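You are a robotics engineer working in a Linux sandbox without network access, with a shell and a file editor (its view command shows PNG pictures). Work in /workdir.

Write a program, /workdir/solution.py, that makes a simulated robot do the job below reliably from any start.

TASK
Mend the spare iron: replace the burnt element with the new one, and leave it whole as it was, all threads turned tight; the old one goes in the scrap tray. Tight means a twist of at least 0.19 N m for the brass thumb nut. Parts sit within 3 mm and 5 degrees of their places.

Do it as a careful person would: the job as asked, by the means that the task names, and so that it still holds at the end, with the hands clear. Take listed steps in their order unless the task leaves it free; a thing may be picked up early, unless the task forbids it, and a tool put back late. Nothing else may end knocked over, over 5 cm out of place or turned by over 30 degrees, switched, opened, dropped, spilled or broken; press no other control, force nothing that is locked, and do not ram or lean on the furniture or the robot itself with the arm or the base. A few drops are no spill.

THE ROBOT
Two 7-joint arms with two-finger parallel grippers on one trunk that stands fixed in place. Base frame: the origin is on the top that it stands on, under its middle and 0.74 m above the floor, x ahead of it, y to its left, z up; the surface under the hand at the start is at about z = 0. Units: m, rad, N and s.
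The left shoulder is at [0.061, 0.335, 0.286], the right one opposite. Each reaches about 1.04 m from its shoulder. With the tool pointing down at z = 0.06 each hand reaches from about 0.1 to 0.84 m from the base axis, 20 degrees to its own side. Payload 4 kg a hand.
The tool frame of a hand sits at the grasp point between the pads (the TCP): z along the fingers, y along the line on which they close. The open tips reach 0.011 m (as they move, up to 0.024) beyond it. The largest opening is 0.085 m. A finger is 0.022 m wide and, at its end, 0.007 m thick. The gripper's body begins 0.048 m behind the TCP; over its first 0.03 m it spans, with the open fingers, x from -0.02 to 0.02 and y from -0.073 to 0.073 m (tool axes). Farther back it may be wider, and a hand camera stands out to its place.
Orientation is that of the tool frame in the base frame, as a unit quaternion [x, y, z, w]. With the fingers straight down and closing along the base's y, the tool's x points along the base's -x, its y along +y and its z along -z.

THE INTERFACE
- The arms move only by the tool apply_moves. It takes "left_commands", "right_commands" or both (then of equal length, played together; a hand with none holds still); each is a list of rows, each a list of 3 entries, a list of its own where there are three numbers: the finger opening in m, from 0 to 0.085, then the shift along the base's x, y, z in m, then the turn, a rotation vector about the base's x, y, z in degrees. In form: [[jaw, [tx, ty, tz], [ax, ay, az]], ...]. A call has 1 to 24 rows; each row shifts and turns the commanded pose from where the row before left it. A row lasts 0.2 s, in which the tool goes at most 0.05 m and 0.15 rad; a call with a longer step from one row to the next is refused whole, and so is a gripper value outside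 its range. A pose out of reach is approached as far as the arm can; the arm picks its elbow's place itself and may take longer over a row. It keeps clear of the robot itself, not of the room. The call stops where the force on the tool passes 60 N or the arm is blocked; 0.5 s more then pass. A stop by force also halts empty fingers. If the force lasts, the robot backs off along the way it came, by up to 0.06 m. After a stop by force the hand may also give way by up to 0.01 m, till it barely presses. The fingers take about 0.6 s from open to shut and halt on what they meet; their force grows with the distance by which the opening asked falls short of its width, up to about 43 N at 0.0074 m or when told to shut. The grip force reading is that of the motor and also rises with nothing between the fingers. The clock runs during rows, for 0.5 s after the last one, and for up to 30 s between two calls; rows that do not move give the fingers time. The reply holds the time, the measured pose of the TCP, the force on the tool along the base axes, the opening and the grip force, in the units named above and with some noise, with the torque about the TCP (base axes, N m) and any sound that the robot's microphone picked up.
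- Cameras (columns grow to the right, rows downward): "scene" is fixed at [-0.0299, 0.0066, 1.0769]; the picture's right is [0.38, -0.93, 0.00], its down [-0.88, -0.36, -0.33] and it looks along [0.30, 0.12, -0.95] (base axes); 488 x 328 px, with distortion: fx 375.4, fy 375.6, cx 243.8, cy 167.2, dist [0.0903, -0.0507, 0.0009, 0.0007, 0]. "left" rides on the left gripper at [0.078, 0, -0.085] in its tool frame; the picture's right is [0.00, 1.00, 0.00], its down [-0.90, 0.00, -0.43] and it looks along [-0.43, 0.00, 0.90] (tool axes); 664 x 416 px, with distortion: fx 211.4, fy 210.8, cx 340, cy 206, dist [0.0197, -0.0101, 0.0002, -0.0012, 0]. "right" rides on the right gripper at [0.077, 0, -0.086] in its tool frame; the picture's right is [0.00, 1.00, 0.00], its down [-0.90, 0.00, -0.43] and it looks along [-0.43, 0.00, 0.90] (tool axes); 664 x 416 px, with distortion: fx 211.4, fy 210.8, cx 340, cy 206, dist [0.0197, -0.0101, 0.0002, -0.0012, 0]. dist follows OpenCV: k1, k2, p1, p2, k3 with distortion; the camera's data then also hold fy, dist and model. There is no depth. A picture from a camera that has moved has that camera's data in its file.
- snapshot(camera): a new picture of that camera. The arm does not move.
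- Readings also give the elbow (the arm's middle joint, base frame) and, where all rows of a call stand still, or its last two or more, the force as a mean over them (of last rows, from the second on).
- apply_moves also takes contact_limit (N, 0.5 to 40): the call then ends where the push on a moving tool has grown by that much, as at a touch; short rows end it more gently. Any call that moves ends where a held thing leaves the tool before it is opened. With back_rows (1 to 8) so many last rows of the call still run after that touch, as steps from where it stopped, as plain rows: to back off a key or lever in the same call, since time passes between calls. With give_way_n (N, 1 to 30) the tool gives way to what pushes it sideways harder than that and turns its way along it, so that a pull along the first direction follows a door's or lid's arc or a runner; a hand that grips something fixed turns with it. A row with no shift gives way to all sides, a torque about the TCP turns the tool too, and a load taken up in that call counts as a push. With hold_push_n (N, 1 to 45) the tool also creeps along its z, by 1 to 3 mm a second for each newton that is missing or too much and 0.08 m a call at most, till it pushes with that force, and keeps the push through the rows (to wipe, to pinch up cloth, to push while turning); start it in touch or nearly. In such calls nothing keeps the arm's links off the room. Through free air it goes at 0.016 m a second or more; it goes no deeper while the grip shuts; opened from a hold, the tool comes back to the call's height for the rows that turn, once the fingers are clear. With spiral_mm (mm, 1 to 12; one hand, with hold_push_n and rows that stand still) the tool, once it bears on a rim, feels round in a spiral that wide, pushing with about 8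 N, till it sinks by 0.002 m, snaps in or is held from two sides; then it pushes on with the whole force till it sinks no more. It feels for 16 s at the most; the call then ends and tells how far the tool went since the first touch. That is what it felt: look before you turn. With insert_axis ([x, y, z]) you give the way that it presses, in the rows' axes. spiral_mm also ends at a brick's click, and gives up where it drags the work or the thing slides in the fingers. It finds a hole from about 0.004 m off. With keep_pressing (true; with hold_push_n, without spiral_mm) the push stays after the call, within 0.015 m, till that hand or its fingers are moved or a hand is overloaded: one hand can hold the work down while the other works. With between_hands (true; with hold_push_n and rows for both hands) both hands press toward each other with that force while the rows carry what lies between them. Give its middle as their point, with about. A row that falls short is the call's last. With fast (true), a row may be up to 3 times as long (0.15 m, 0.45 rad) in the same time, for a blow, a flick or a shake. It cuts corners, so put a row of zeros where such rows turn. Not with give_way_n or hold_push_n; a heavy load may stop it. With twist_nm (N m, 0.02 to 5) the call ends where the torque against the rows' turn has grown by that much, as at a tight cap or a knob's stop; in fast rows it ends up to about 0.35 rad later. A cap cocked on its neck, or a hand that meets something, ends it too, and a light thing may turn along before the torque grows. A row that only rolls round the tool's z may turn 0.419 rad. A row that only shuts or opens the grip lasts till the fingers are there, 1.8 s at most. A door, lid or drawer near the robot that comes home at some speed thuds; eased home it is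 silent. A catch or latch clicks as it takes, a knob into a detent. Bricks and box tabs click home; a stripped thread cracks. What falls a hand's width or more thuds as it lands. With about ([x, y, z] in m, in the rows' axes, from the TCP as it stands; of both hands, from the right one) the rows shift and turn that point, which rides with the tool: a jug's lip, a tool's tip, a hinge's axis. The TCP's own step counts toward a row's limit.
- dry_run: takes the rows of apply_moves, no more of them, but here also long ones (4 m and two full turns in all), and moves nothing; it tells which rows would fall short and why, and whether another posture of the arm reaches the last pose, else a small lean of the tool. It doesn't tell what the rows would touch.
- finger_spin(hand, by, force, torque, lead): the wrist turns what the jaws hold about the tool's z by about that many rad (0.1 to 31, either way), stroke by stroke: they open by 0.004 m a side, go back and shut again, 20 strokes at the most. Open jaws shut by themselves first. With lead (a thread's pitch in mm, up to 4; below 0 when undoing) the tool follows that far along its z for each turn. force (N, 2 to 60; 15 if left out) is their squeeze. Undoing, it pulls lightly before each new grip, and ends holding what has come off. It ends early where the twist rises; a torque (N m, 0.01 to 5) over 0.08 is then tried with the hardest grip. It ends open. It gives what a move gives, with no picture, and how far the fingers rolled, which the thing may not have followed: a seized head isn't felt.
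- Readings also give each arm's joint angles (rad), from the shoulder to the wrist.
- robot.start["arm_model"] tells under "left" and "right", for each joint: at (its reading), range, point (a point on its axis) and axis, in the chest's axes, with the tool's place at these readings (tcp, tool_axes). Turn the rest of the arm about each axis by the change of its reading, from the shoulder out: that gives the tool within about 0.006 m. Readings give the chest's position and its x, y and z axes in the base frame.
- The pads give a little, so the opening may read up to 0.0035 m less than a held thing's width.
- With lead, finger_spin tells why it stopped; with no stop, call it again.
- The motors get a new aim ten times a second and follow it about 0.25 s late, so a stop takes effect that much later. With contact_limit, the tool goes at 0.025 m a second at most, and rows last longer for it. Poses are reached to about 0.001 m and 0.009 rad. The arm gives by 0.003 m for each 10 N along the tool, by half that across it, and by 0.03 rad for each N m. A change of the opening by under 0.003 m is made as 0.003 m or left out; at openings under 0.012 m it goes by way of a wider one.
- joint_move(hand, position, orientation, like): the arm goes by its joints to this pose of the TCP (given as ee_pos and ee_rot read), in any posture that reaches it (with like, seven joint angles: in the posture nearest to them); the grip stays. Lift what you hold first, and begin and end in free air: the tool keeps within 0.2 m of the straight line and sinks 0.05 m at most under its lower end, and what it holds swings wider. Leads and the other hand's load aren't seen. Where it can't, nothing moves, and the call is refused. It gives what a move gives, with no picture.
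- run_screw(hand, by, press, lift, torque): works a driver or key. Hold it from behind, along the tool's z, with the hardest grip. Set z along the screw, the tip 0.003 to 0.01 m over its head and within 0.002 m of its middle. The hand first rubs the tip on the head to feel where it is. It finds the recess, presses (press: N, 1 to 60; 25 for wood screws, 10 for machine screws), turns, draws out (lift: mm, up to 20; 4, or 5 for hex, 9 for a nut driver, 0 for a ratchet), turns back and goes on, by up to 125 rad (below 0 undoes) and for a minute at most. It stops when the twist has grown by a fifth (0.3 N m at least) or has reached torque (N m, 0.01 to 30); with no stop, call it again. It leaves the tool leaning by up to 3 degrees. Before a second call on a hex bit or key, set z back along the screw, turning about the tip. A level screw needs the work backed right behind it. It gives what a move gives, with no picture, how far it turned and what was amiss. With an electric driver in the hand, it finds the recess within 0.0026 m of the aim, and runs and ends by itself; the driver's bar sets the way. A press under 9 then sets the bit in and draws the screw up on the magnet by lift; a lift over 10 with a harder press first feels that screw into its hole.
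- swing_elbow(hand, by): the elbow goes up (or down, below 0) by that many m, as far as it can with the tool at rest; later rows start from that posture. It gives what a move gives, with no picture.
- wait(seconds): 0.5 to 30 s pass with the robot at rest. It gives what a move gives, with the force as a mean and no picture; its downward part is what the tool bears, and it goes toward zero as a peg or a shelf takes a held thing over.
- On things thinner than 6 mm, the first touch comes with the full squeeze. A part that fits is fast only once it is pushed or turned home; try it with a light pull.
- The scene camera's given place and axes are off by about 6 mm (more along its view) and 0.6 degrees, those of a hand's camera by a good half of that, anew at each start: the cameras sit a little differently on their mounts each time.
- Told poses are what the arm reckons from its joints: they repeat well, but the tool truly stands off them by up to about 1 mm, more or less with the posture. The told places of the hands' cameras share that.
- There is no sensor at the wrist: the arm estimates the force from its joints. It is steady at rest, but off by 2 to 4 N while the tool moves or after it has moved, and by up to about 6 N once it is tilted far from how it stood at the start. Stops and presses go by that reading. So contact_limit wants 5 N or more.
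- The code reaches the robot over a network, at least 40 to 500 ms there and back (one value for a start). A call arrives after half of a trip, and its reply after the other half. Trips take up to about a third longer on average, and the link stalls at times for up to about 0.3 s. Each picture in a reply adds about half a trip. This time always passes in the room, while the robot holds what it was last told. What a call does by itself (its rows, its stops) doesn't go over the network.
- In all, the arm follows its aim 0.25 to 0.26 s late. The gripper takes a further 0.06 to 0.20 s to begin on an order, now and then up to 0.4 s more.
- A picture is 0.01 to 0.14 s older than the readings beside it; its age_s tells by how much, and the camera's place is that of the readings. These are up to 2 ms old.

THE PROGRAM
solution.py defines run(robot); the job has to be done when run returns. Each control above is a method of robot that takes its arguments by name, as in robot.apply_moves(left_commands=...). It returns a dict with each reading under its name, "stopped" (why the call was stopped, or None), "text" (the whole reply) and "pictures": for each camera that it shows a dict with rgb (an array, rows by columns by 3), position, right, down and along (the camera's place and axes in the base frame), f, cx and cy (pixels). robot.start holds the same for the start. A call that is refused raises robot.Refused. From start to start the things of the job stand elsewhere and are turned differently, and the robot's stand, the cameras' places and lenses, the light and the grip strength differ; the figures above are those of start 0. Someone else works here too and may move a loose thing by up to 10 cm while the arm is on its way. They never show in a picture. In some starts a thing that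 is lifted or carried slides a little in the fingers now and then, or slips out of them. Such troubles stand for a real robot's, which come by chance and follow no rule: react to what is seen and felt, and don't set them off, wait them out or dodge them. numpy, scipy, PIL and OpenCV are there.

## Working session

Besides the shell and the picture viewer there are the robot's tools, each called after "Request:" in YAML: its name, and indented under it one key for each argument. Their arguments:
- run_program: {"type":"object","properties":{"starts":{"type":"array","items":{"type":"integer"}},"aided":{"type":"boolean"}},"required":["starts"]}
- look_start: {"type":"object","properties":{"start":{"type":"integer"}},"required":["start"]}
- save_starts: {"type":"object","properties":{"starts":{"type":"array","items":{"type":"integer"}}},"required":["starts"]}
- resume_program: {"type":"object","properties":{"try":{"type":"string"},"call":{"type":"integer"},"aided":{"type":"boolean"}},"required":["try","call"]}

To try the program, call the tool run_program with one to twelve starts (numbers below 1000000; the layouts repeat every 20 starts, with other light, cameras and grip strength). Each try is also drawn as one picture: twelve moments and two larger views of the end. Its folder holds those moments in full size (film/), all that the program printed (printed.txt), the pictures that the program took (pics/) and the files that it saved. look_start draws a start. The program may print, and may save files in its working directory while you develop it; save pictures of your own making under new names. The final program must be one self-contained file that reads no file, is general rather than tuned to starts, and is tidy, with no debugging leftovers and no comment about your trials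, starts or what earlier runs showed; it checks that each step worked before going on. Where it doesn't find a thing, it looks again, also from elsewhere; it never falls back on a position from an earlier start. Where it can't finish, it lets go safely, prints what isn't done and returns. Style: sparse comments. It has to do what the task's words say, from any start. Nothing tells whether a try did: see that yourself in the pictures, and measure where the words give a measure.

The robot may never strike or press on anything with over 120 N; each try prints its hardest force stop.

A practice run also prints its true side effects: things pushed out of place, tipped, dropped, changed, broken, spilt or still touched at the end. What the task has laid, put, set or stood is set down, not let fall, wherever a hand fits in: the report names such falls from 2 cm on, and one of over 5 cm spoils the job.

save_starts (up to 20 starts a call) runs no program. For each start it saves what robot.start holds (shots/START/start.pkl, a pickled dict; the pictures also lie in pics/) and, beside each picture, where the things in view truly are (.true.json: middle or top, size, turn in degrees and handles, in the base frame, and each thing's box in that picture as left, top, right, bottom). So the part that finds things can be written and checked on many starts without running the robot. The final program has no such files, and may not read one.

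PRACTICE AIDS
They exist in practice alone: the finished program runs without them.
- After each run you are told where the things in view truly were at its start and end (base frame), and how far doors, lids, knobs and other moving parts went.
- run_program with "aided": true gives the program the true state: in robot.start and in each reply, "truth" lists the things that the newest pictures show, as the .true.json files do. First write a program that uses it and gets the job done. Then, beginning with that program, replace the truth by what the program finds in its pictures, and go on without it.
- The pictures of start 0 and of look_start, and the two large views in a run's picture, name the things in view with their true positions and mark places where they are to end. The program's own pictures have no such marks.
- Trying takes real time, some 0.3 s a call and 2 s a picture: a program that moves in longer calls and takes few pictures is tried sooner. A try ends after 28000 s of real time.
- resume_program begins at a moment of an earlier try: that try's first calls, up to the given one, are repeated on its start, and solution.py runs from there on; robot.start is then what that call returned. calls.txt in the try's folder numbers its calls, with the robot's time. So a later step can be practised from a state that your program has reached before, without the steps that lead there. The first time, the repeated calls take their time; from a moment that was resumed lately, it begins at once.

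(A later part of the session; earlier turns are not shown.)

```bash
cd /workdir && ls && ls runs | tail -20 && wc -l src/*.py dev/*.py && cat src/a_head.py src/b_view.py
```

```text
build.py
dev
pics
runs
shots
solution.py
src
start0
v
009_start0
010_start0
011_start1
011_start2
011_start3
011_start4
011_start5
011_start6
011_start7
011_start8
012_start0
013_start0
014_start0
015_start0
016_start0
017_start0
018_start0
018_start2
018_start7
018_start8
    73 src/a_head.py
   205 src/b_view.py
   115 src/c_parts.py
   119 src/d_find.py
   211 src/e_arm.py
   269 src/f_bench.py
   304 src/g_job.py
   103 dev/base.py
    39 dev/bundle.py
    35 dev/cal0.py
    35 dev/cal1.py
    29 dev/calall.py
    20 dev/e1.py
    11 dev/e2.py
    26 dev/e3.py
    16 dev/e4.py
    41 dev/e5.py
    42 dev/e6.py
    27 dev/e7.py
    34 dev/e8.py
    20 dev/e9.py
    36 dev/lib.py
    12 dev/m1.py
    12 dev/mont.py
     5 dev/t1.py
    41 dev/t2.py
     9 dev/t3.py
    24 dev/t4.py
    15 dev/t5.py
    93 dev/tail.py
    33 dev/tools.py
    32 dev/vis0.py
  2086 total
"""Replaces the burnt element of the spare iron and screws the iron together again."""
import copy
import itertools

import cv2
import numpy as np
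from scipy.spatial.transform import Rotation

MM = 0.001
UP = np.array([0.0, 0.0, 1.0])


class Trouble(Exception):
    """A step did not work."""


def unit(v):
    return v / (np.linalg.norm(v, axis=-1, keepdims=True) + 1e-12)


def wrap(degrees):
    return (degrees + 180) % 360 - 180


def rot(vector):
    return cv2.Rodrigues(np.asarray(vector, float))[0]


def rotvec(R):
    return Rotation.from_matrix(R).as_rotvec()


def rot_z(degrees):
    return rot(UP * np.radians(degrees))


def rot_y(degrees):
    return rot([0, np.radians(degrees), 0])


class Pose:
    def __init__(self, p, R=None, yaw=0.0):
        self.p = np.array(p, float)
        self.R = rot_z(yaw) if R is None else R

    def __matmul__(self, other):
        return Pose(self.at(other.p), self.R @ other.R)

    def at(self, points):
        return np.asarray(points, float) @ self.R.T + self.p

    def inv(self):
        return Pose(-self.R.T @ self.p, self.R.T)

    def moved(self, shift):
        return Pose(self.p + shift, self.R)

    def at_height(self, z):
        return Pose([self.p[0], self.p[1], z], self.R)

    def turned(self, degrees):
        return Pose(self.p, rot_z(degrees) @ self.R)

    def level(self, z):
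        return Pose([self.p[0], self.p[1], z], yaw=self.yaw)

    @property
    def yaw(self):
        return np.degrees(np.arctan2(-self.R[0, 1], self.R[1, 1]))

    @property
    def tilt(self):
        return np.degrees(np.arccos(min(1.0, abs(self.R[2, 2]))))


# ---------------------------------------------------------------- pictures

class View:
    """A hand camera's picture, with the correction of the camera's mount."""

    def __init__(self, picture, tool, opening, mount):
        self.rgb = picture['rgb']
        self.light = (self.rgb.astype(np.float32) / 255) ** 2.2
        self.focal = np.array([picture['f'], picture['fy']])
        self.middle = np.array([picture['cx'], picture['cy']])
        self.dist = np.array(picture['dist'], float)
        u, _, vt = np.linalg.svd(np.array([picture[k] for k in ('right', 'down', 'along')], float).T)
        self.told = Pose(picture['position'], u @ vt)
        self.tool, self.opening = tool, opening
        self.set_mount(mount)

    def set_mount(self, mount):
        self.camera = self.told @ Pose(mount[:3], rot(mount[3:]))
        self.mask = np.pad(np.full(np.subtract(self.rgb.shape[:2], 6), 255, np.uint8), 3)
        self.mask = self.without(self.tool.at(body) for body in gripper_bodies(self.opening)).mask

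    def without(self, bodies):
        """The same view with these convex bodies masked out."""
        view = copy.copy(self)
        view.mask = self.mask.copy()
        for body in bodies:
            body = body[(body - self.camera.p) @ self.camera.R[:, 2] > 0.005]
            if len(body) > 2:
                corners = self.project(body, clip=False).clip(-5000, 5000)
                cv2.fillConvexPoly(view.mask, cv2.convexHull(corners.round().astype(np.int32)), 0)
        return view

    def project(self, points, clip=True):
        d = (points - self.camera.p) @ self.camera.R
        depth = np.maximum(d[..., 2], 1e-3)
        x, y = d[..., 0] / depth, d[..., 1] / depth
        k1, k2, p1, p2, k3 = self.dist
        r2 = np.minimum(x * x + y * y, 4.5)
        k = 1 + r2 * (k1 + r2 * (k2 + r2 * k3))
        uv = np.stack([x * k + 2 * p1 * x * y + p2 * (r2 + 2 * x * x),
                       y * k + 2 * p2 * x * y + p1 * (r2 + 2 * y * y)], -1) * self.focal + self.middle
        return np.where((r2 >= 4.5)[..., None], -1e3, uv) if clip else uv

    def sample(self, image, uv, how=cv2.INTER_LINEAR):
        uv = np.asarray(uv, np.float32)
        if uv.ndim == 2:
            return cv2.remap(image, uv[None], None, how)[0]
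        return cv2.remap(image, uv, None, how)

    def shows(self, uv):
        return self.sample(self.mask, uv, cv2.INTER_NEAREST) > 0

    def from_above(self, z, middle, reach, step):
        """The plane at height z as a map: columns run along x, rows along y."""
        ticks = np.arange(-reach, reach + step / 2, step)
        x, y = np.meshgrid(middle[0] + ticks, middle[1] + ticks)
        points = np.stack([x, y, np.full_like(x, z)], -1)
        uv = self.project(points)
        return self.sample(self.rgb, uv, cv2.INTER_CUBIC).astype(np.float32), self.shows(uv), points


def gripper_bodies(opening):
    """Boxes in the tool frame that enclose the gripper."""
    def slab(*sections):
        return np.array([[x, y, z] for half, near, far, z in sections for x in (-half, half) for y in (near, far)])

    gap, tip = opening / 2, tip_length(opening)
    bodies = [slab((0.015, -0.04, 0.04, -0.048), (0.033, -0.04, 0.04, -0.065))]
    for side in (1, -1):
        for sections in (((0.011, gap, gap + 0.008, tip), (0.011, gap, gap + 0.009, tip - 0.038)),
                         ((0.008, gap + 0.006, gap + 0.013, tip - 0.018), (0.013, gap + 0.005, gap + 0.026, tip - 0.05)),
                         ((0.018, gap + 0.003, gap + 0.024, tip - 0.047), (0.018, 0.008, 0.06, -0.085))):
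            bodies.append(slab(*sections) * [1, side, 1])
    return bodies


def tip_length(opening):
    return 0.0245 - 0.0135 * (opening / 0.085) ** 2.5


class Shape:
    """Points along a thing's edges and dark lines. green is 1 where the mat lies inside them, -1 outside."""

    FIELDS = 'points', 'tangents', 'sign', 'line', 'facing', 'radius'

    def __init__(self, *strokes, green=0):
        self.green = green
        for name, columns in zip(self.FIELDS, zip(*strokes)):
            setattr(self, name, np.concatenate(columns))

    def seen_from(self, view, pose, index=slice(None)):
        points, tangents = pose.at(self.points[index]), self.tangents[index] @ pose.R.T
        return points + self.radius[index, None] * unit(np.cross(tangents, view.camera.p - points)), tangents


def stroke(corners, z, step=3, closed=True, sign=0, line=False, side=0, trim=0.0, radius=0.0):
    """Edge points along a polygon in mm.

    sign is 1 where an anticlockwise polygon is dark inside. side 1 keeps the edges that face away from
    the camera, -1 those that face it. With a radius, the polygon is the axis of a rod.
    """
    corners = np.array([(*c, z)[:3] for c in corners], float)
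    points, tangents = [], []
    for a, b in zip(corners, np.roll(corners, -1, 0) if closed else corners[1:]):
        length = np.linalg.norm(b - a)
        count = max(1, round(length * (1 - 2 * trim) / step))
        share = trim + (1 - 2 * trim) * (np.arange(count) + 0.5) / count
        points.append(a + (b - a) * share[:, None])
        tangents.append(np.tile((b - a) / length, (count, 1)))
    points, tangents = np.vstack(points) * MM, np.vstack(tangents)
    each = np.ones(len(points))
    return points, tangents, each * sign, each * line > 0, np.cross(UP, tangents) * side, each * radius * MM


def circle(x, y, radius, count=16):
    a = np.arange(count) * 2 * np.pi / count
    return np.stack([np.cos(a), np.sin(a)], 1) * radius / np.cos(np.pi / count) + [x, y]


def box(x0, x1, y0, y1):
    return [(x0, y0), (x1, y0), (x1, y1), (x0, y1)]


def trace(view, shape, pose, reach):
    """Searches across each point of the shape for its edge or line in the picture."""
    points, tangents = shape.seen_from(view, pose)
    uv = view.project(points)
    along = unit(view.project(points + 1e-4 * tangents) - uv)
    across = along[:, ::-1] * [-1, 1]
    seen = view.shows(uv) & view.shows(uv + 2 * across) & view.shows(uv - 2 * across)
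    seen &= np.sum((view.camera.p - points) * (shape.facing @ pose.R.T), 1) >= 0
    index = np.flatnonzero(seen)
    if not len(index):
        return index, np.zeros((0, 2)), np.zeros((0, 2)), np.zeros(0)
    uv, along, across = uv[index], along[index], across[index]
    offsets = np.arange(-reach - 2, reach + 2.25, 0.5)
    spots = uv[:, None] + across[:, None] * offsets[:, None]
    profile = sum(view.sample(view.light, spots + k * along[:, None], cv2.INTER_CUBIC) for k in (-1, 0, 1)) / 3
    profile /= (profile.mean((1, 2), keepdims=True).clip(0) + 0.004) ** 0.55
    slope = profile[:, 4:-2] - profile[:, 2:-4]
    sign = shape.sign[index, None]
    response = np.linalg.norm(slope, axis=2) * (slope[..., 0] * sign >= 0)
    if shape.green:
        green = np.log((profile[..., 1].clip(0) + 0.01) / (profile[..., 0].clip(0) + 0.01))
        response *= (green[:, :-6] - green[:, 6:]) * shape.green > 0.35
    grey = profile.mean(2)
    valley = np.minimum(grey[:, 6:], grey[:, :-6]) + (grey[:, 6:] + grey[:, :-6]) / 2 - 2 * grey[:, 3:-3]
    response = np.where(shape.line[index, None], valley, response) * view.shows(spots[:, 3:-3])
    before, here, after = response[:, :-2], response[:, 1:-1], response[:, 2:]
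    offsets = offsets[4:-4]
    best = np.argmax(here * ((here >= before) & (here > after)) / (1 + (offsets / reach * 1.5) ** 2), 1)
    a, b, c = (r[np.arange(len(best)), best] for r in (before, here, after))
    peak = (b >= a) & (b > c)
    shift = offsets[best] + 0.25 * (a - c) / np.minimum(a - 2 * b + c, -1e-9) * peak
    return index, uv + across * shift[:, None], across, np.clip((b - 0.015) / 0.06, 0, 1) * peak


def misses(view, shape, pose, traced):
    index, found, across, _ = traced
    return np.sum((view.project(shape.seen_from(view, pose, index)[0]) - found) * across, 1)


def solve(residuals, size, prior, scale):
    """Gauss-Newton with Cauchy weights; residuals(x) gives misses and their weights."""
    x = np.zeros(size)
    miss, weight = residuals(x)
    jacobian = np.stack([(residuals(x + 1e-6 * e)[0] - miss) / 1e-6 for e in np.eye(size)], 1)
    offset, spread = prior
    for _ in range(8):
        w = weight / (1 + ((miss + jacobian @ x) / scale) ** 2) / (1 + scale ** 2)
        x = -np.linalg.solve(jacobian.T @ (jacobian * w[:, None]) + np.diag(spread ** -2.0),
                             jacobian.T @ (w * miss) + offset / spread ** 2)
    return x


def fit(views, shape, pose, spread, reaches=(6, 4, 3, 2, 2)):
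    """Moves the shape onto its edges. spread: freedom along and about its axes in mm and degrees.

    Returns the pose, the share of its visible edges that were met, and the share that is visible.
    """
    spread = np.array(spread, float) * ([MM] * 3 + [np.pi / 180] * 3)
    middle = shape.points.mean(0)
    start, total = pose, np.zeros(6)

    def placed(x):
        turn = rot(x[3:])
        return start @ Pose(middle + x[:3] - turn @ middle, turn)

    for reach in reaches:
        traces = [trace(view, shape, pose, reach) for view in views]
        weight = np.concatenate([t[3] for t in traces])
        if weight.sum() < 6:
            return pose, 0.0, 0.0

        def residuals(x):
            trial = placed(total + x)
            return np.concatenate([misses(v, shape, trial, t) for v, t in zip(views, traces)]), weight

        total = total + solve(residuals, 6, (total, spread), reach / 5)
        pose = placed(total)
    miss, _ = residuals(np.zeros(6))
    met = np.mean((abs(miss) < 0.7) * np.minimum(1, 2 * weight))
    return pose, met, len(weight) / len(shape.points) / len(views)
```

```bash
cd /workdir && cat src/c_parts.py src/d_find.py
```

```text
# ---------------------------------------------------------------- the parts
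# Their sizes are in mm from the heel hole, x toward the nose, z up from the underside.

SPAN = 181
HOLES = np.array([[0, 0, 0], [SPAN * MM, 0, 0]])
SOLE_TOP, STUD_TOP, THREAD_TOP, TRAY_FLOOR = 0.0202, 0.067, 0.063, 0.004


def half_width(x, heel, tip, half):
    widest = heel + 0.3 * (tip - heel)
    back = np.clip(widest - x, 0, None) / (widest - heel)
    front = np.clip(x - widest, 0, None) / (tip - widest)
    return half * (1 - 0.1 * back ** 2 - front ** 2.2)


def outline(heel, tip, half, cut=0):
    x = np.linspace(heel, tip - cut, 41)
    y = half_width(x, heel, tip, half)
    return list(zip(x, -y))[:-1] + list(zip(x, y))[::-1]


def sheet(z, radius):
    return [stroke(outline(-12, 210, 47.5), z, step=4, side=1)] + [
        stroke(circle(x, 0, radius, 12), z, side=1) for x in (0, SPAN)]


def wires():
    k = np.arange(47)
    x = -5.07 + 4.01 * k
    y = np.where(k % 2, 7.7, half_width(x, -12, 210, 47.5) - 4.3)
    return [stroke(list(zip(x[run], side * y[run])), 3, step=5, closed=False, line=True, trim=0.25)
            for side in (1, -1) for run in (slice(7), slice(15, None))]


def raised(corners, low, high, closed=True):
    return [stroke(corners, z, step=2, closed=closed, sign=1, side=side, trim=0.1) for z, side in ((low, -1), (high, 1))]


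def rod(a, b, radius, sign=0):
    return [stroke(ends, 0, step=2, closed=False, sign=sign, radius=radius) for ends in ((a, b), (b, a))]


def cover_edges():
    top, bevel = outline(-12.4, 212, 47.5), outline(-16, 215, 51.1)
    return [stroke(top[12:-12], 36, step=4, closed=False, side=1), stroke([top[-1], top[0]], 36, closed=False),
            stroke(bevel[-14:] + bevel[:14], 31.5, step=4, closed=False, side=1),
            *raised(box(18.9, 47, 21.9, 42), 36, 38.6),
            *raised([(48, 16), (37, 16), (37, -16), (48, -16)], 36, 39, closed=False),
            stroke(circle(43, -33, 4.1, 12), 36), stroke(circle(0, 0, 3.7, 12), 36),
            *(stroke(circle(x, 32, 1.8, 6), 39.5, sign=-1) for x in (26, 40))]


def handle_edges():
    """The handle's outline as the hand that holds it sees it."""
    bend = np.array([122.5, 0, 80])
    ways = [0.01 * np.array([np.cos(a), np.sin(a), 0]) for a in np.radians(np.arange(15, 166, 15))]
    return rod((68, 0, 85), (82, 0, 85), 12.1, 1) + [
        stroke([bend - way, bend + way], 0, closed=False, sign=1, radius=12.1) for way in ways]


def prism(corners, low, high):
    return np.array([(x, y, z) for z in (low, high) for x, y in corners]) * MM


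class Part:
    """What a thing looks like and how it is held.

    Its patches, at the height face, pass the test named by colour, and a rim round them does not.
    The finger tips end at grip and find it width wide. On the iron its underside rests at seat,
    and the studs enter its holes at entry.
    """

    def __init__(self, name, shape, footprint, top, colour, face, patches=None, rim=10, held=None, handle=None,
                 grip=(0, 0, 0), width=0, seat=0.0, entry=0):
        self.name, self.shape, self.held = name, shape, held or shape
        self.bodies = [prism(footprint, 0, top)] + ([] if handle is None else [handle])
        self.footprint = self.bodies[0][:len(footprint)]
        self.middle = (self.footprint.max(0) + self.footprint.min(0)) / 2
        self.radius = np.linalg.norm(self.footprint - self.middle, axis=1).max()
        self.colour, self.face, self.rim = colour, face * MM, rim * MM
        self.patches = [np.array([(x, y, 0) for x, y in patch]) * MM for patch in patches or [footprint]]
        self.grip, self.width, self.seat, self.entry = np.array(grip) * MM, width * MM, seat, entry * MM

    def at(self, pose, swell=0.0):
        return [pose.at(body + swell * unit(body - body.mean(0))) for body in self.bodies]


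def element(name):
    return Part(name, Shape(*sheet(3, 3.75), *wires()), outline(-12, 210, 47.5), 3, 'wired', 3, rim=20,
                grip=(37, 0, 4.5), width=24, seat=SOLE_TOP)


def nut(name):
    shape = Shape(stroke(circle(0, 0, 12.15, 32), 14), stroke(circle(0, 0, 3.3, 24), 14, sign=1),
                  stroke(circle(0, 0, 12.15, 24), 0, side=-1))
    return Part(name, shape, circle(0, 0, 12.5), 14, 'brass', 12, grip=(0, 0, 3), width=24, seat=0.057)


MAT = Part('mat', Shape(stroke(box(-150, 150, -75, 75), 8.2, step=5, sign=1, side=1), green=1),
           box(-150, 150, -75, 75), 8.2, 'green', 8.2, rim=15,
           patches=[box(-150, -126, -75, 75), box(126, 150, -75, 75), box(-150, 150, -75, -58), box(-150, 150, 58, 75)])
TRAY = Part('scrap tray', Shape(stroke(box(-135, 135, -72.5, 72.5), 28, step=5, side=1, trim=0.08)),
            box(-135, 135, -72.5, 72.5), 28, 'red', 24, rim=15)
SOLE = Shape(stroke(outline(-21, 226, 56.6, 6), 0, step=4, side=1), green=-1)
STUDS = Shape(*(edge for x in (0, SPAN) for edge in rod((x, 0, 14), (x, 0, 45), 3)))
BURNT, NEW = element('burnt element'), element('new element')
PLATE = Part('pressure plate', Shape(*sheet(8, 4.1), stroke(box(25.3, 48.6, -14.6, 14.6), 8, step=2, trim=0.1)),
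             outline(-12, 210, 47.5), 8, 'dark', 8, grip=(88, 0, 10), width=12, seat=SOLE_TOP + 0.003)
COVER = Part('cover', Shape(*cover_edges(), stroke(circle(SPAN, 0, 3.7, 12), 36)), outline(-20, 223, 55.5), 36,
             'dark', 38, patches=[box(19, 47, 22, 42), box(37, 143, -16, 16)], rim=14,
             held=Shape(*cover_edges(), *handle_edges()), handle=prism(box(37, 143, -14, 14), 36, 100),
             grip=(90.3, 0, 69), width=23, seat=0.022, entry=28)
NUTS = nut('heel nut'), nut('nose nut')


# ---------------------------------------------------------------- finding things

FLAT = (4, 4, 0.01, 0.01, 0.01, 3)
FREE = (3, 3, 3, 3, 3, 3)


def disc(radius):
    return cv2.getStructuringElement(cv2.MORPH_ELLIPSE, (2 * round(radius) + 1,) * 2)


def colour_tests(view, image, shown, step):
    """How well each spot of a map passes each test, from 0 to 1; colours are taken against the table's."""
    def channels(rgb):
        r, g, b = np.moveaxis(np.log(rgb.clip(0) + 12.0), -1, 0)
        return r - g, g - b, g

    def above(value, limit, blur):
        return np.clip((value - limit) / blur / 2 + 0.5, 0, 1)

    red, yellow, bright = channels(view.rgb[view.mask > 0][::7])
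    wooden = (red > 0) & (red < 0.35) & (yellow > 0.08) & (yellow < 0.55) & (bright > np.percentile(bright, 35))
    table = [np.median(c[wooden]) for c in (red, yellow, bright)] if wooden.sum() > 50 else (0.15, 0.25, 5.2)
    red, yellow, bright = (c - t for c, t in zip(channels(cv2.GaussianBlur(image, (0, 0), 0.7)), table))
    grey = channels(image)[2].astype(np.float32)
    lines = cv2.morphologyEx(cv2.GaussianBlur(grey, (0, 0), 0.6), cv2.MORPH_BLACKHAT, disc(0.004 / step))
    lines = cv2.GaussianBlur(lines.clip(0, 0.12), (0, 0), 0.002 / step)
    lines -= np.percentile(lines[shown], 25) if shown.any() else 0
    green = above(-red, 0.23, 0.06)
    return {'green': green, 'not green': 1 - green, 'red': above(red, 0.4, 0.1),
            'dark': above(-bright, 0.5, 0.15) * above(-yellow, 0.1, 0.05) * (1 - green) * above(-red, -0.1, 0.05),
            'brass': above(yellow, 0.25, 0.1) * above(-red, -0.35, 0.1),
            'wired': above(cv2.morphologyEx(lines, cv2.MORPH_CLOSE, disc(0.012 / step)), 0.018, 0.012),
            'bare': (abs(red) < 0.13) & (yellow > -0.11) & (yellow < 0.25) & (bright > -0.9) & (lines < 0.035)}


def stencil(part, yaw, step):
    """Weights for a map: positive over the part's patches, negative round them."""
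    half = int((part.radius + part.rim) / step) + 2
    inside = np.zeros((2 * half + 1,) * 2, np.uint8)
    for patch in part.patches:
        corners = ((patch - part.middle) @ rot_z(yaw).T)[:, :2] / step + half
        cv2.fillPoly(inside, [(corners * 16).round().astype(np.int32)], 1, shift=4)
    rim = (cv2.distanceTransform(1 - inside, cv2.DIST_L2, 3) < part.rim / step) & (inside == 0)
    return (inside / inside.sum() - rim / rim.sum()).astype(np.float32) / 2


def candidates(views, part, z, middle, reach, yaws):
    """Poses within reach of middle where the colours suit the part, the likeliest first."""
    step = 0.002 if part.radius > 0.05 else 0.001
    span = reach + part.radius + part.rim
    total, count = 0, 0
    for view in views:
        image, shown, points = view.from_above(z + part.face, middle, span, step)
        total = total + (2 * colour_tests(view, image, shown, step)[part.colour] - 1) * shown
        count = count + shown
    evidence = (total / np.maximum(count, 1)).astype(np.float32)
    within = np.linalg.norm(points[..., :2] - middle[:2], axis=2) <= reach
    peaks = []
    for yaw in yaws:
        score = cv2.filter2D(evidence, -1, stencil(part, yaw, step), borderType=cv2.BORDER_CONSTANT) * within
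        tops = np.argwhere((score > 0.15) & (score == cv2.dilate(score, np.ones((15, 15), np.uint8))))
        peaks += [(score[r, c], points[r, c], yaw) for r, c in tops]
    kept = []
    for score, point, yaw in sorted(peaks, key=lambda peak: -peak[0]):
        if all(np.linalg.norm(point - p) > 0.02 or abs(wrap(yaw - a)) > 25 for _, p, a in kept):
            kept.append((score, point, yaw))
            if len(kept) == 6:
                break
    return [(Pose([*point[:2], z], yaw=yaw) @ Pose(-part.middle), score) for score, point, yaw in kept]


def settle(views, shape, pose, spread, nudge=0.004):
    """Fits from the pose, then from poses round the best fit while that helps. Returns what fit does."""
    middle = shape.points.mean(0)
    best = fit(views, shape, pose, spread)
    for _ in range(4):
        before = best[1]
        for x, y, yaw in ((2, 0, 0), (-2, 0, 0), (0, 1, 0), (0, -1, 0), (0, 0, 3), (0, 0, -3), (1, 0, 0), (-1, 0, 0)):
            if best[1] > 0.85:
                return best
            start = pose @ Pose(middle + nudge * np.array([x, y, 0]), yaw=yaw) @ Pose(-middle)
            other = fit(views, shape, start, spread)
            if other[1] > best[1] + 0.03:
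                best = other
        if best[1] == before:
            break
        pose = best[0] if max(spread[3:5]) < 1 else Pose(best[0].p, pose.R)
    return best


def sure(result):
    return result[1] > 0.55 and result[2] > 0.2


def calibrate(views, mat):
    """Works out how a hand's camera sits on its mount from several views of the mat."""
    spread = np.array([0.005] * 3 + [0.008] * 3 + [0.01, 0.01, 0.0004, 0.001, 0.001, 0.05, 0.2])
    x = np.zeros(13)

    def placed(x):
        for view in views:
            view.set_mount(x[:6])
        return Pose(mat.p + x[6:9], rot(x[9:12]) @ mat.R)

    for reach in (20, 14, 10, 6, 4, 3, 2, 2):
        pose = placed(x)
        traces = [trace(view, MAT.shape, pose, reach) for view in views]
        weight = np.concatenate([t[3] for t in traces])

        def residuals(change):
            trial = placed(x + change)
            miss = [misses(view, MAT.shape, trial, t) for view, t in zip(views, traces)]
            return np.concatenate(miss) + x[12] + change[12], 4 * weight

        x = x + solve(residuals, 13, (x, spread), reach / 4)
    met = np.sum((abs(residuals(np.zeros(13))[0]) < 0.5) & (weight > 0.3))
    return x[:6], placed(x).level(0), met
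```

```bash
cd /workdir && cat src/e_arm.py
```

```text
# ---------------------------------------------------------------- the arms

DOWN = np.diag([-1.0, 1.0, -1.0])
UPPER_ARM, FOREARM, HAND, TIPS = 0.4208, 0.3143, 0.3095, 0.024
TRAVEL_HEIGHT, TRAVEL_RADIUS, WIDE_OPEN = 0.18, 0.33, 0.085
STILL = [0.0, 0.0, 0.0]


def hand_at(point, yaw, tilt=0):
    return Pose(point, rot_z(yaw) @ rot_y(tilt) @ DOWN)


def grip_on(part, turn=0, tilt=0):
    """The hand's pose in the part's frame. Unturned, the camera is on the heel's side; tilt leans away from it."""
    lean = np.radians(tilt)
    tips = part.grip + rot_z(turn) @ [-0.006 * np.tan(lean), 0, 0.011 * abs(np.sin(lean))]
    return hand_at(tips, turn, tilt) @ Pose([0, 0, -TIPS])


def azimuth(v):
    return np.degrees(np.arctan2(v[1], v[0]))


def gap(a, b):
    """The distance and the angle between two poses."""
    return np.linalg.norm(a.p - b.p), np.degrees(np.linalg.norm(rotvec(a.R @ b.R.T)))


def line(a, b, step=0.04):
    distance, angle = gap(a, b)
    count = int(max(distance / step, angle / 8)) + 1
    turn = rotvec(b.R @ a.R.T)
    return [Pose(a.p + (b.p - a.p) * s, rot(turn * s) @ a.R) for s in np.arange(1, count + 1) / count]


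class Arm:
    def __init__(self, robot, side):
        self.robot, self.side = robot, side
        self.sign = 1 if side == 'left' else -1
        points = np.array(robot.start['arm_model'][side]['point'])
        self.shoulder = robot.start['chest position'] + np.array([*points[0, :2], points[1, 2]])
        self.mount = np.zeros(6)
        self.load, self.hold = None, None
        self.note(robot.start)
        self.jaw = min(self.width, WIDE_OPEN)

    def note(self, reply):
        def reading(name):
            return np.array(reply[f'{self.side}_{name}'], float)

        self.pose = Pose(reading('ee_pos'), Rotation.from_quat(reading('ee_rot')).as_matrix())
        self.width, self.joints, self.elbow = float(reading('grip_width')), reading('joint angles'), reading('elbow')
        self.force = reading('mean force' if f'{self.side}_mean force' in reply else 'wrist_force')
        return reply['stopped']

    def wrist(self, pose):
        return pose.p - HAND * pose.R[:, 2] - self.shoulder

    def roll(self, pose):
        """How far the hand is rolled from the middle of its range."""
        return (pose.yaw - azimuth(self.wrist(pose))) % 360 - 180

    def rolled(self, point, roll):
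        return hand_at(point, azimuth(point - self.shoulder) + roll - 180)

    def comfort(self, *poses):
        """1 where all the poses are easy to reach, 0 at the arm's limits."""
        worst = 1.0
        for pose in poses:
            wrist = self.wrist(pose)
            stretch, fold = np.linalg.norm(wrist), np.linalg.norm(wrist - UPPER_ARM * UP)
            worst = min(worst, (stretch - 0.24) / 0.07, (0.72 - stretch) / 0.07, (fold - 0.32) / 0.06,
                        (172 - abs(self.roll(pose))) / 25)
        return worst

    def eased(self, pose):
        """A pose near this one that is easy to reach."""
        wrist = self.wrist(pose)
        radius = np.hypot(*wrist[:2])
        least = np.sqrt(max(0.27 ** 2, 0.37 ** 2 - (wrist[2] - UPPER_ARM) ** 2))
        most = np.sqrt(0.68 ** 2 - wrist[2] ** 2)
        pose = pose.moved(wrist * [1, 1, 0] * (np.clip(radius, least, most) / radius - 1))
        roll = self.roll(pose)
        return pose.turned(np.clip(roll, -160, 160) - roll)

    def posture(self, pose):
        """The joint angles for an upright hand with the elbow up."""
        wrist = self.wrist(pose)
        stretch = np.clip(np.linalg.norm(wrist), 0.2, 0.73)
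        a, b = UPPER_ARM, FOREARM
        lean = np.arccos(wrist[2] / stretch) - np.arccos((a * a + stretch ** 2 - b * b) / (2 * a * stretch))
        bend = np.pi - np.arccos((a * a + b * b - stretch ** 2) / (2 * a * b))
        turn, roll = -self.sign * np.radians([azimuth(wrist), self.roll(pose)])
        return [float(q) for q in (turn, lean, 0, bend, 0, np.pi - lean - bend, roll)]

    def play(self, rows, **options):
        for first in range(0, len(rows), 24):
            stopped = self.note(self.robot.apply_moves(**{f'{self.side}_commands': rows[first:first + 24]}, **options))
            if stopped:
                return stopped
        return None

    def follow(self, path, **options):
        path = [self.pose] + path
        shifts = np.diff(np.round([pose.p - self.pose.p for pose in path], 4), axis=0).round(4)
        turns = [np.degrees(rotvec(b.R @ a.R.T)) for a, b in zip(path, path[1:])]
        return self.play([[self.jaw, s.tolist(), t.tolist()] for s, t in zip(shifts, turns)], **options)

    def go(self, target, step=0.04):
        stopped = self.follow(line(self.pose, target, step))
        if stopped:
            raise Trouble(f'the {self.side} arm was stopped: {stopped}')

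    def reach(self, target, distance=0.0003, angle=0.3):
        for _ in range(4):
            if all(np.less(gap(self.pose, target), (distance, angle))):
                return
            self.go(target)
        if any(np.greater(gap(self.pose, target), (0.003, 1.5))):
            raise Trouble(f'the {self.side} arm falls short of {target.p.round(3)}')

    def feel(self, target, limit=8):
        """Goes to the target unless it touches something twice at the same place. Returns how far it fell short."""
        last = None
        for _ in range(5):
            way = target.p - self.pose.p
            if not self.follow(line(self.pose, target, 0.004), contact_limit=limit):
                return 0.0
            self.check_load()
            short = np.linalg.norm(target.p - self.pose.p)
            if short < 0.002 or last is not None and abs(short - last) < 0.0015:
                break
            last = short
            self.go(self.pose.moved(-0.004 * unit(way)))
        return short

    def rise(self, height, step=0.02):
        self.go(self.pose.moved(height * UP), step)

    def travel(self, target):
        """Goes round the shoulder at a safe height, rolling the hand the way that its joint allows."""
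        def waypoint(pose):
            out = (pose.p - self.shoulder) * [1, 1, 0]
            pose = pose.moved(unit(out) * max(0, TRAVEL_RADIUS - np.linalg.norm(out)))
            return pose.at_height(max(pose.p[2], TRAVEL_HEIGHT))

        roll = self.roll(self.pose)
        roll += 360 * round((-self.sign * np.degrees(self.joints[6]) - roll) / 360)
        turn = self.roll(target) - roll + azimuth(self.wrist(target)) - azimuth(self.wrist(self.pose))
        if np.linalg.norm((target.p - self.pose.p)[:2]) < 0.02 and abs(turn) < 20:
            return self.reach(target, 0.001, 0.6)
        a, b = waypoint(self.pose), waypoint(target)
        ends = np.array([(np.hypot(*out[:2]), np.radians(azimuth(out)), out[2])
                         for out in (a.p - self.shoulder, b.p - self.shoulder)])
        swing = rotvec(rot_z(-turn) @ b.R @ a.R.T)
        length = np.linalg.norm((ends[1] - ends[0]) * [1, ends[:, 0].max(), 1])
        count = int(max(length / 0.04, (abs(np.radians(turn)) + np.linalg.norm(swing)) / 0.14)) + 1
        path = line(self.pose, a)
        for s in np.arange(1, count + 1) / count:
            radius, angle, height = ends[0] + (ends[1] - ends[0]) * s
            point = self.shoulder + [radius * np.cos(angle), radius * np.sin(angle), height]
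            path.append(Pose(point, rot_z(turn * s) @ rot(swing * s) @ a.R))
        stopped = self.follow(path)
        if stopped:
            raise Trouble(f'the {self.side} arm was stopped: {stopped}')
        self.raise_elbow()
        self.reach(target, 0.001, 0.6)
        self.check_load()

    def raise_elbow(self):
        lean = self.posture(self.pose)[1]
        low = self.shoulder[2] + UPPER_ARM * np.cos(lean) - self.elbow[2]
        if self.joints[1] < 0 < lean and not self.load:
            self.unfold(self.pose)
        elif low > 0.015:
            self.note(self.robot.swing_elbow(hand=self.side, by=float(low)))

    def unfold(self, target):
        try:
            self.note(self.robot.joint_move(hand=self.side, position=target.p.tolist(), like=self.posture(target),
                                            orientation=Rotation.from_matrix(target.R).as_quat().tolist()))
        except self.robot.Refused:
            self.go(target.at_height(self.pose.p[2]))

    def park(self):
        self.travel(hand_at([0.26, self.sign * 0.66, 0.21], self.sign * 60 - 180))

    def spin(self, degrees):
        count = round(abs(degrees) / 15)
        stopped = self.play([[self.jaw, STILL, [0, 0, degrees / count]]] * count)
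        if stopped:
            raise Trouble(f'the {self.side} hand was stopped while turning: {stopped}')

    def grip(self, jaw):
        self.jaw = float(jaw)
        self.play([[self.jaw, STILL, STILL]])

    def weigh(self):
        self.play([[self.jaw, STILL, STILL]] * 3)
        return self.force[2]

    def check_load(self):
        if self.load and self.width < self.load.width - 0.008:
            part, self.load = self.load, None
            raise Trouble(f'the {part.name} slipped out of the fingers')

    def look(self):
        picture = self.robot.snapshot(camera=self.side)['pictures'][self.side]
        return View(picture, self.pose, self.width, self.mount)
```

```bash
cd /workdir && cat src/f_bench.py
```

```text
# ---------------------------------------------------------------- the bench

LOOKOUTS = [(0.42, 0.33), (0.42, -0.33), (0.42, 0.1), (0.42, -0.1), (0.3, -0.6), (0.3, 0.6), (0.52, -0.45)]
MAP_MIDDLE, MAP_REACH, MAP_STEP = np.array([0.3, 0.0, 0.0]), 0.7, 0.002


def cell(points):
    """The rows and columns of points in the table's map."""
    index = ((np.asarray(points)[..., :2] - MAP_MIDDLE[:2] + MAP_REACH) / MAP_STEP).round().astype(int)
    index = index.clip(0, round(2 * MAP_REACH / MAP_STEP))
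    return index[..., 1], index[..., 0]


def paint(image, points, value):
    cv2.fillConvexPoly(image, cv2.convexHull(np.stack(cell(points)[::-1], 1).astype(np.int32)), value)


def apart(part, a, b):
    """The farthest that a point of the part lies between two poses."""
    if part in NUTS:
        return np.linalg.norm(a.p - b.p)
    return np.linalg.norm(a.at(part.footprint) - b.at(part.footprint), axis=1).max()


class Bench:
    """Knows where things are, and moves them."""

    def __init__(self, robot):
        self.arms = [Arm(robot, 'left'), Arm(robot, 'right')]
        self.busy = None
        self.where = {}
        self.iron = None
        self.table = None

    def use(self, arm):
        if self.busy not in (None, arm):
            self.busy.park()
        self.busy = arm
        return arm

    def lookouts(self, near):
        """Views of the table from one place after another, the nearest first."""
        for x, y in sorted(LOOKOUTS, key=lambda spot: np.hypot(*(near[:2] - spot))):
            arm = self.use(self.arms[0 if y > 0 else 1])
            arm.grip(WIDE_OPEN)
            arm.travel(arm.eased(hand_at([x, y, 0.23], 180)))
            yield arm.look()

    def survey(self):
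        views = {}
        for arm in self.arms:
            arm.unfold(hand_at([0.42, arm.sign * 0.35, 0.26], 180))
            views[arm] = [arm.look()]
        self.busy = self.arms[0]
        seen = [view for own in views.values() for view in own]
        more = self.lookouts(MAP_MIDDLE)
        while not (found := candidates(seen, MAT, 0, MAP_MIDDLE, 0.35, range(0, 180, 4))):
            seen.append(next(more, None))
            if seen[-1] is None:
                raise Trouble('the mat is nowhere to be seen')
        mat = found[0][0]
        for arm in self.arms[::-1]:
            mat = self.calibrate(self.use(arm), views[arm], mat)
        self.where[MAT] = mat
        tries = [settle(views[self.busy][1:], COVER.shape, mat @ Pose([0, 0, 0], yaw=yaw) @ Pose([-0.103, 0, COVER.seat]),
                        FLAT) for yaw in (0, 180)]
        cover = max(tries, key=lambda result: result[1])
        if cover[1] < 0.4:
            raise Trouble('the iron is not on its mat')
        self.iron = cover[0].level(SOLE_TOP)
        for part in (BURNT, PLATE, COVER, *NUTS):
            self.where[part] = self.home(part)
        seen = [view for own in views.values() for view in own]
        self.map_table(seen)
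        for part in (TRAY, NEW):
            if not self.pick_out(part, seen[:1] + [views[self.arms[1]][0]]):
                self.search(part)
        self.map_table(seen)

    def calibrate(self, arm, views, mat):
        for _ in range(3):
            for shift, yaw, tilt in (((0, -0.02, 0.18), -90, 0), ((0.05, 0, 0.19), 180, 20), ((0, 0.03, 0.18), 95, 0)):
                arm.travel(arm.eased(hand_at(mat.p + shift, yaw, tilt)))
                views.append(arm.look())
            found = candidates(views[-3:], MAT, 0, mat.p, 0.15, range(0, 180, 2))
            if found:
                mount, mat, met = calibrate(views, found[0][0])
                if met > 120:
                    arm.mount = mount
                    return mat
            del views[1:]
        raise Trouble(f'the {arm.side} camera does not make out the mat')

    def home(self, part):
        """The part's place on the iron."""
        hole = HOLES[NUTS.index(part)] if part in NUTS else HOLES[0]
        return (self.iron @ Pose(hole)).at_height(part.seat)

    def map_table(self, views):
        """Marks where the table is, bare or under the known things."""
        votes, count = 0, 0
        for view in views:
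            view = view.without(body for part, pose in self.where.items() for body in part.at(pose, 0.008))
            image, shown, points = view.from_above(0, MAP_MIDDLE, MAP_REACH, MAP_STEP)
            shown &= np.linalg.norm(points - view.camera.p, axis=2) < 0.62
            votes = votes + shown * colour_tests(view, image, shown, MAP_STEP)['bare']
            count = count + shown
        table = (votes > 0.6 * count).astype(np.uint8)
        for part, pose in self.where.items():
            paint(table, part.at(pose, 0.03)[0], 1)
        table = cv2.morphologyEx(cv2.medianBlur(table, 3), cv2.MORPH_OPEN, disc(0.015 / MAP_STEP))
        regions = cv2.connectedComponents(table)[1]
        self.table = (regions == regions[cell(self.where[MAT].p)]).astype(np.uint8)

    def pick_out(self, part, views):
        """Looks for the part all over these views."""
        twins = [pose.at(other.middle) for other, pose in self.where.items()
                 if other is not part and other.colour == part.colour and other.radius == part.radius]
        yaws = [0] if part in NUTS else range(0, 180 if part is TRAY else 360, 4)
        near_table = cv2.dilate(self.table, disc(0.06 / MAP_STEP))
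        results = []
        for view in views:
            for pose, _ in candidates([view], part, 0, view.tool.p - [0.05, 0, 0], 0.33, yaws):
                middle = pose.at(part.middle)
                if near_table[cell(middle)] and all(np.hypot(*(middle - twin)[:2]) > part.radius / 3 for twin in twins):
                    results.append(settle([view], part.shape, pose, FLAT))
        results = [result for result in results if sure(result)]
        if results:
            self.where[part] = max(results, key=lambda result: result[1] + 0.2 * result[2])[0]
        return bool(results)

    def search(self, part):
        last = self.where.pop(part, Pose(MAP_MIDDLE))
        for view in self.lookouts(last.at(part.middle)):
            if self.pick_out(part, [view]):
                return
        self.where[part] = last
        raise Trouble(f'the {part.name} is nowhere to be seen')

    def free_spot(self, part, arm, grip, wish):
        """The place nearest to the wish where the part and the hand have room."""
        low, tall = self.table.copy(), self.table.copy()
        for base in [np.zeros(3)] + [each.shoulder for each in self.arms]:
            for image in (low, tall):
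                cv2.circle(image, [int(c) for c in cell(base)[::-1]], round(0.06 / MAP_STEP), 0, -1)
        for other, pose in self.where.items():
            if other is not part:
                paint(low, other.at(pose)[0], 0)
                for body in other.at(pose):
                    if body[:, 2].max() > 0.05:
                        paint(tall, body, 0)
        low, tall = (cv2.distanceTransform(image, cv2.DIST_L2, 5) * MAP_STEP for image in (low, tall))
        ticks = np.arange(-0.4, 0.4, 0.005)
        shifts = np.array([(x, y, 0) for x in ticks for y in ticks])
        shifts = shifts[np.argsort(np.linalg.norm(shifts, axis=1))]
        hand = wish @ grip
        room = low[cell(wish.at(np.vstack([part.footprint[::2], part.footprint[::2] / 2])) + shifts[:, None])].min(1)
        room = (room > 0.015) & (low[cell(hand.p + shifts)] > 0.04) & (tall[cell(hand.p + shifts)] > 0.06)
        room &= tall[cell(hand.at([0.085, 0, -0.085]) + shifts)] > 0.04
        for shift in shifts[room]:
            if arm.comfort(hand.moved(shift), hand.moved(shift + 0.06 * UP)) > 0.4:
                return wish.moved(shift)
        raise Trouble(f'there is no room for the {part.name}')

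    def plan(self, part, targets, turns=(0,), tilts=(0,)):
        """The arm, grip and target that make the easiest way from where the part lies."""
        def merit(option):
            arm, turn, tilt, target = option
            ends = [pose @ grip_on(part, turn, tilt) for pose in (self.where[part], target)]
            comfort = arm.comfort(*ends, *(end.moved(0.055 * UP) for end in ends))
            return (min(comfort, 0.5) + 0.1 * comfort - 0.012 * abs(tilt) - 0.02 * bool(turn) + 0.03 * (arm is self.busy)
                    - (comfort < 0.05))

        best = max(itertools.product(self.arms, turns, tilts, targets), key=merit)
        return (best[0], grip_on(part, *best[1:3]), best[3]) if merit(best) > -0.7 else None

    def refit(self, part, views):
        """Brings the part's pose up to date. Returns how far it has moved, or None if it is not there."""
        before = self.where[part]
        result = settle(views, part.shape, before, FLAT)
        if result[1] < 0.7:
            loose = settle(views, part.shape, before, (6, 6, 6, 0.01, 0.01, 0.01) if part in NUTS else (6,) * 6)
            result = loose if loose[1] > result[1] + 0.15 else result
        if not sure(result):
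            return None
        self.where[part] = result[0]
        return apart(part, before, result[0])

    def take(self, arm, part, grip):
        """Grips the part. Returns False if it has turned up somewhere else instead."""
        self.use(arm).grip(part.width + 0.022)
        for height in (0.05, 0.0):
            for _ in range(3):
                target = (self.where[part] @ grip).moved(height * UP)
                if height:
                    arm.travel(target)
                elif arm.feel(target) > 0.003:
                    arm.rise(0.05)
                    raise Trouble(f'something is in the way of the {part.name}')
                else:
                    arm.reach(target)
                view = arm.look()
                moved = self.refit(part, [view])
                if moved is None or moved > 0.008:
                    arm.go(arm.pose.at_height(TRAVEL_HEIGHT))
                    if moved is None:
                        self.search(part)
                    return False
                if moved < (0.004 if height else 0.0008):
                    break
        arm.grip(0)
        if abs(arm.width - part.width) > 0.004:
            self.release(arm, part)
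            raise Trouble(f'the fingers missed the {part.name}')
        view = arm.look()
        arm.load, arm.hold = part, arm.pose.inv() @ fit([view], part.held, self.where[part], FLAT)[0]
        return True

    def check_hold(self, arm):
        """Measures how the part sits in the fingers. Returns its pose."""
        arm.check_load()
        part = arm.load
        spread = (2, 2, 2, 0.5, 0.5, 0.01) if part in NUTS else FREE
        result = settle([arm.look()], part.held, arm.pose @ arm.hold, spread, 0.002)
        if not sure(result):
            raise Trouble(f'the {part.name} is not where the fingers should hold it')
        arm.hold = arm.pose.inv() @ result[0]
        self.where[part] = result[0]
        return result[0]

    def lift(self, arm):
        """Lifts the load straight up, clear of the studs."""
        part = arm.load
        low = self.where[part].p[2]
        height = STUD_TOP + 0.012 - low if low > 0.015 else 0.04
        if arm.feel(arm.pose.moved(min(height, 0.012) * UP), 20) > 0.003:
            raise Trouble(f'the {part.name} is stuck')
        arm.rise(max(height - 0.012, 0.01), 0.008)
        self.check_hold(arm)

    def release(self, arm, part):
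        if arm.load:
            self.where[part], arm.load = arm.pose @ arm.hold, None
        arm.grip(part.width + 0.014)
        arm.rise(0.05)

    def carry(self, arm, target, height):
        """Brings the load to this height over the target pose and measures the hold there."""
        arm.travel(self.hand_for(arm, target).moved(height * UP))
        self.check_hold(arm)

    @staticmethod
    def hand_for(arm, target):
        return target @ arm.hold.inv()

    def set_down(self, arm, target):
        part = arm.load
        self.carry(arm, target, 0.04)
        arm.reach(self.hand_for(arm, target).moved(0.012 * UP), 0.001)
        if arm.feel(self.hand_for(arm, target).moved(-0.0007 * UP)) > 0.004:
            arm.rise(0.04)
            paint(self.table, part.at(target)[0], 0)
            raise Trouble(f'something lies where the {part.name} was to go')
        self.release(arm, part)
        self.where[part] = target
        if self.refit(part, [arm.look()]) is None:
            self.search(part)
```

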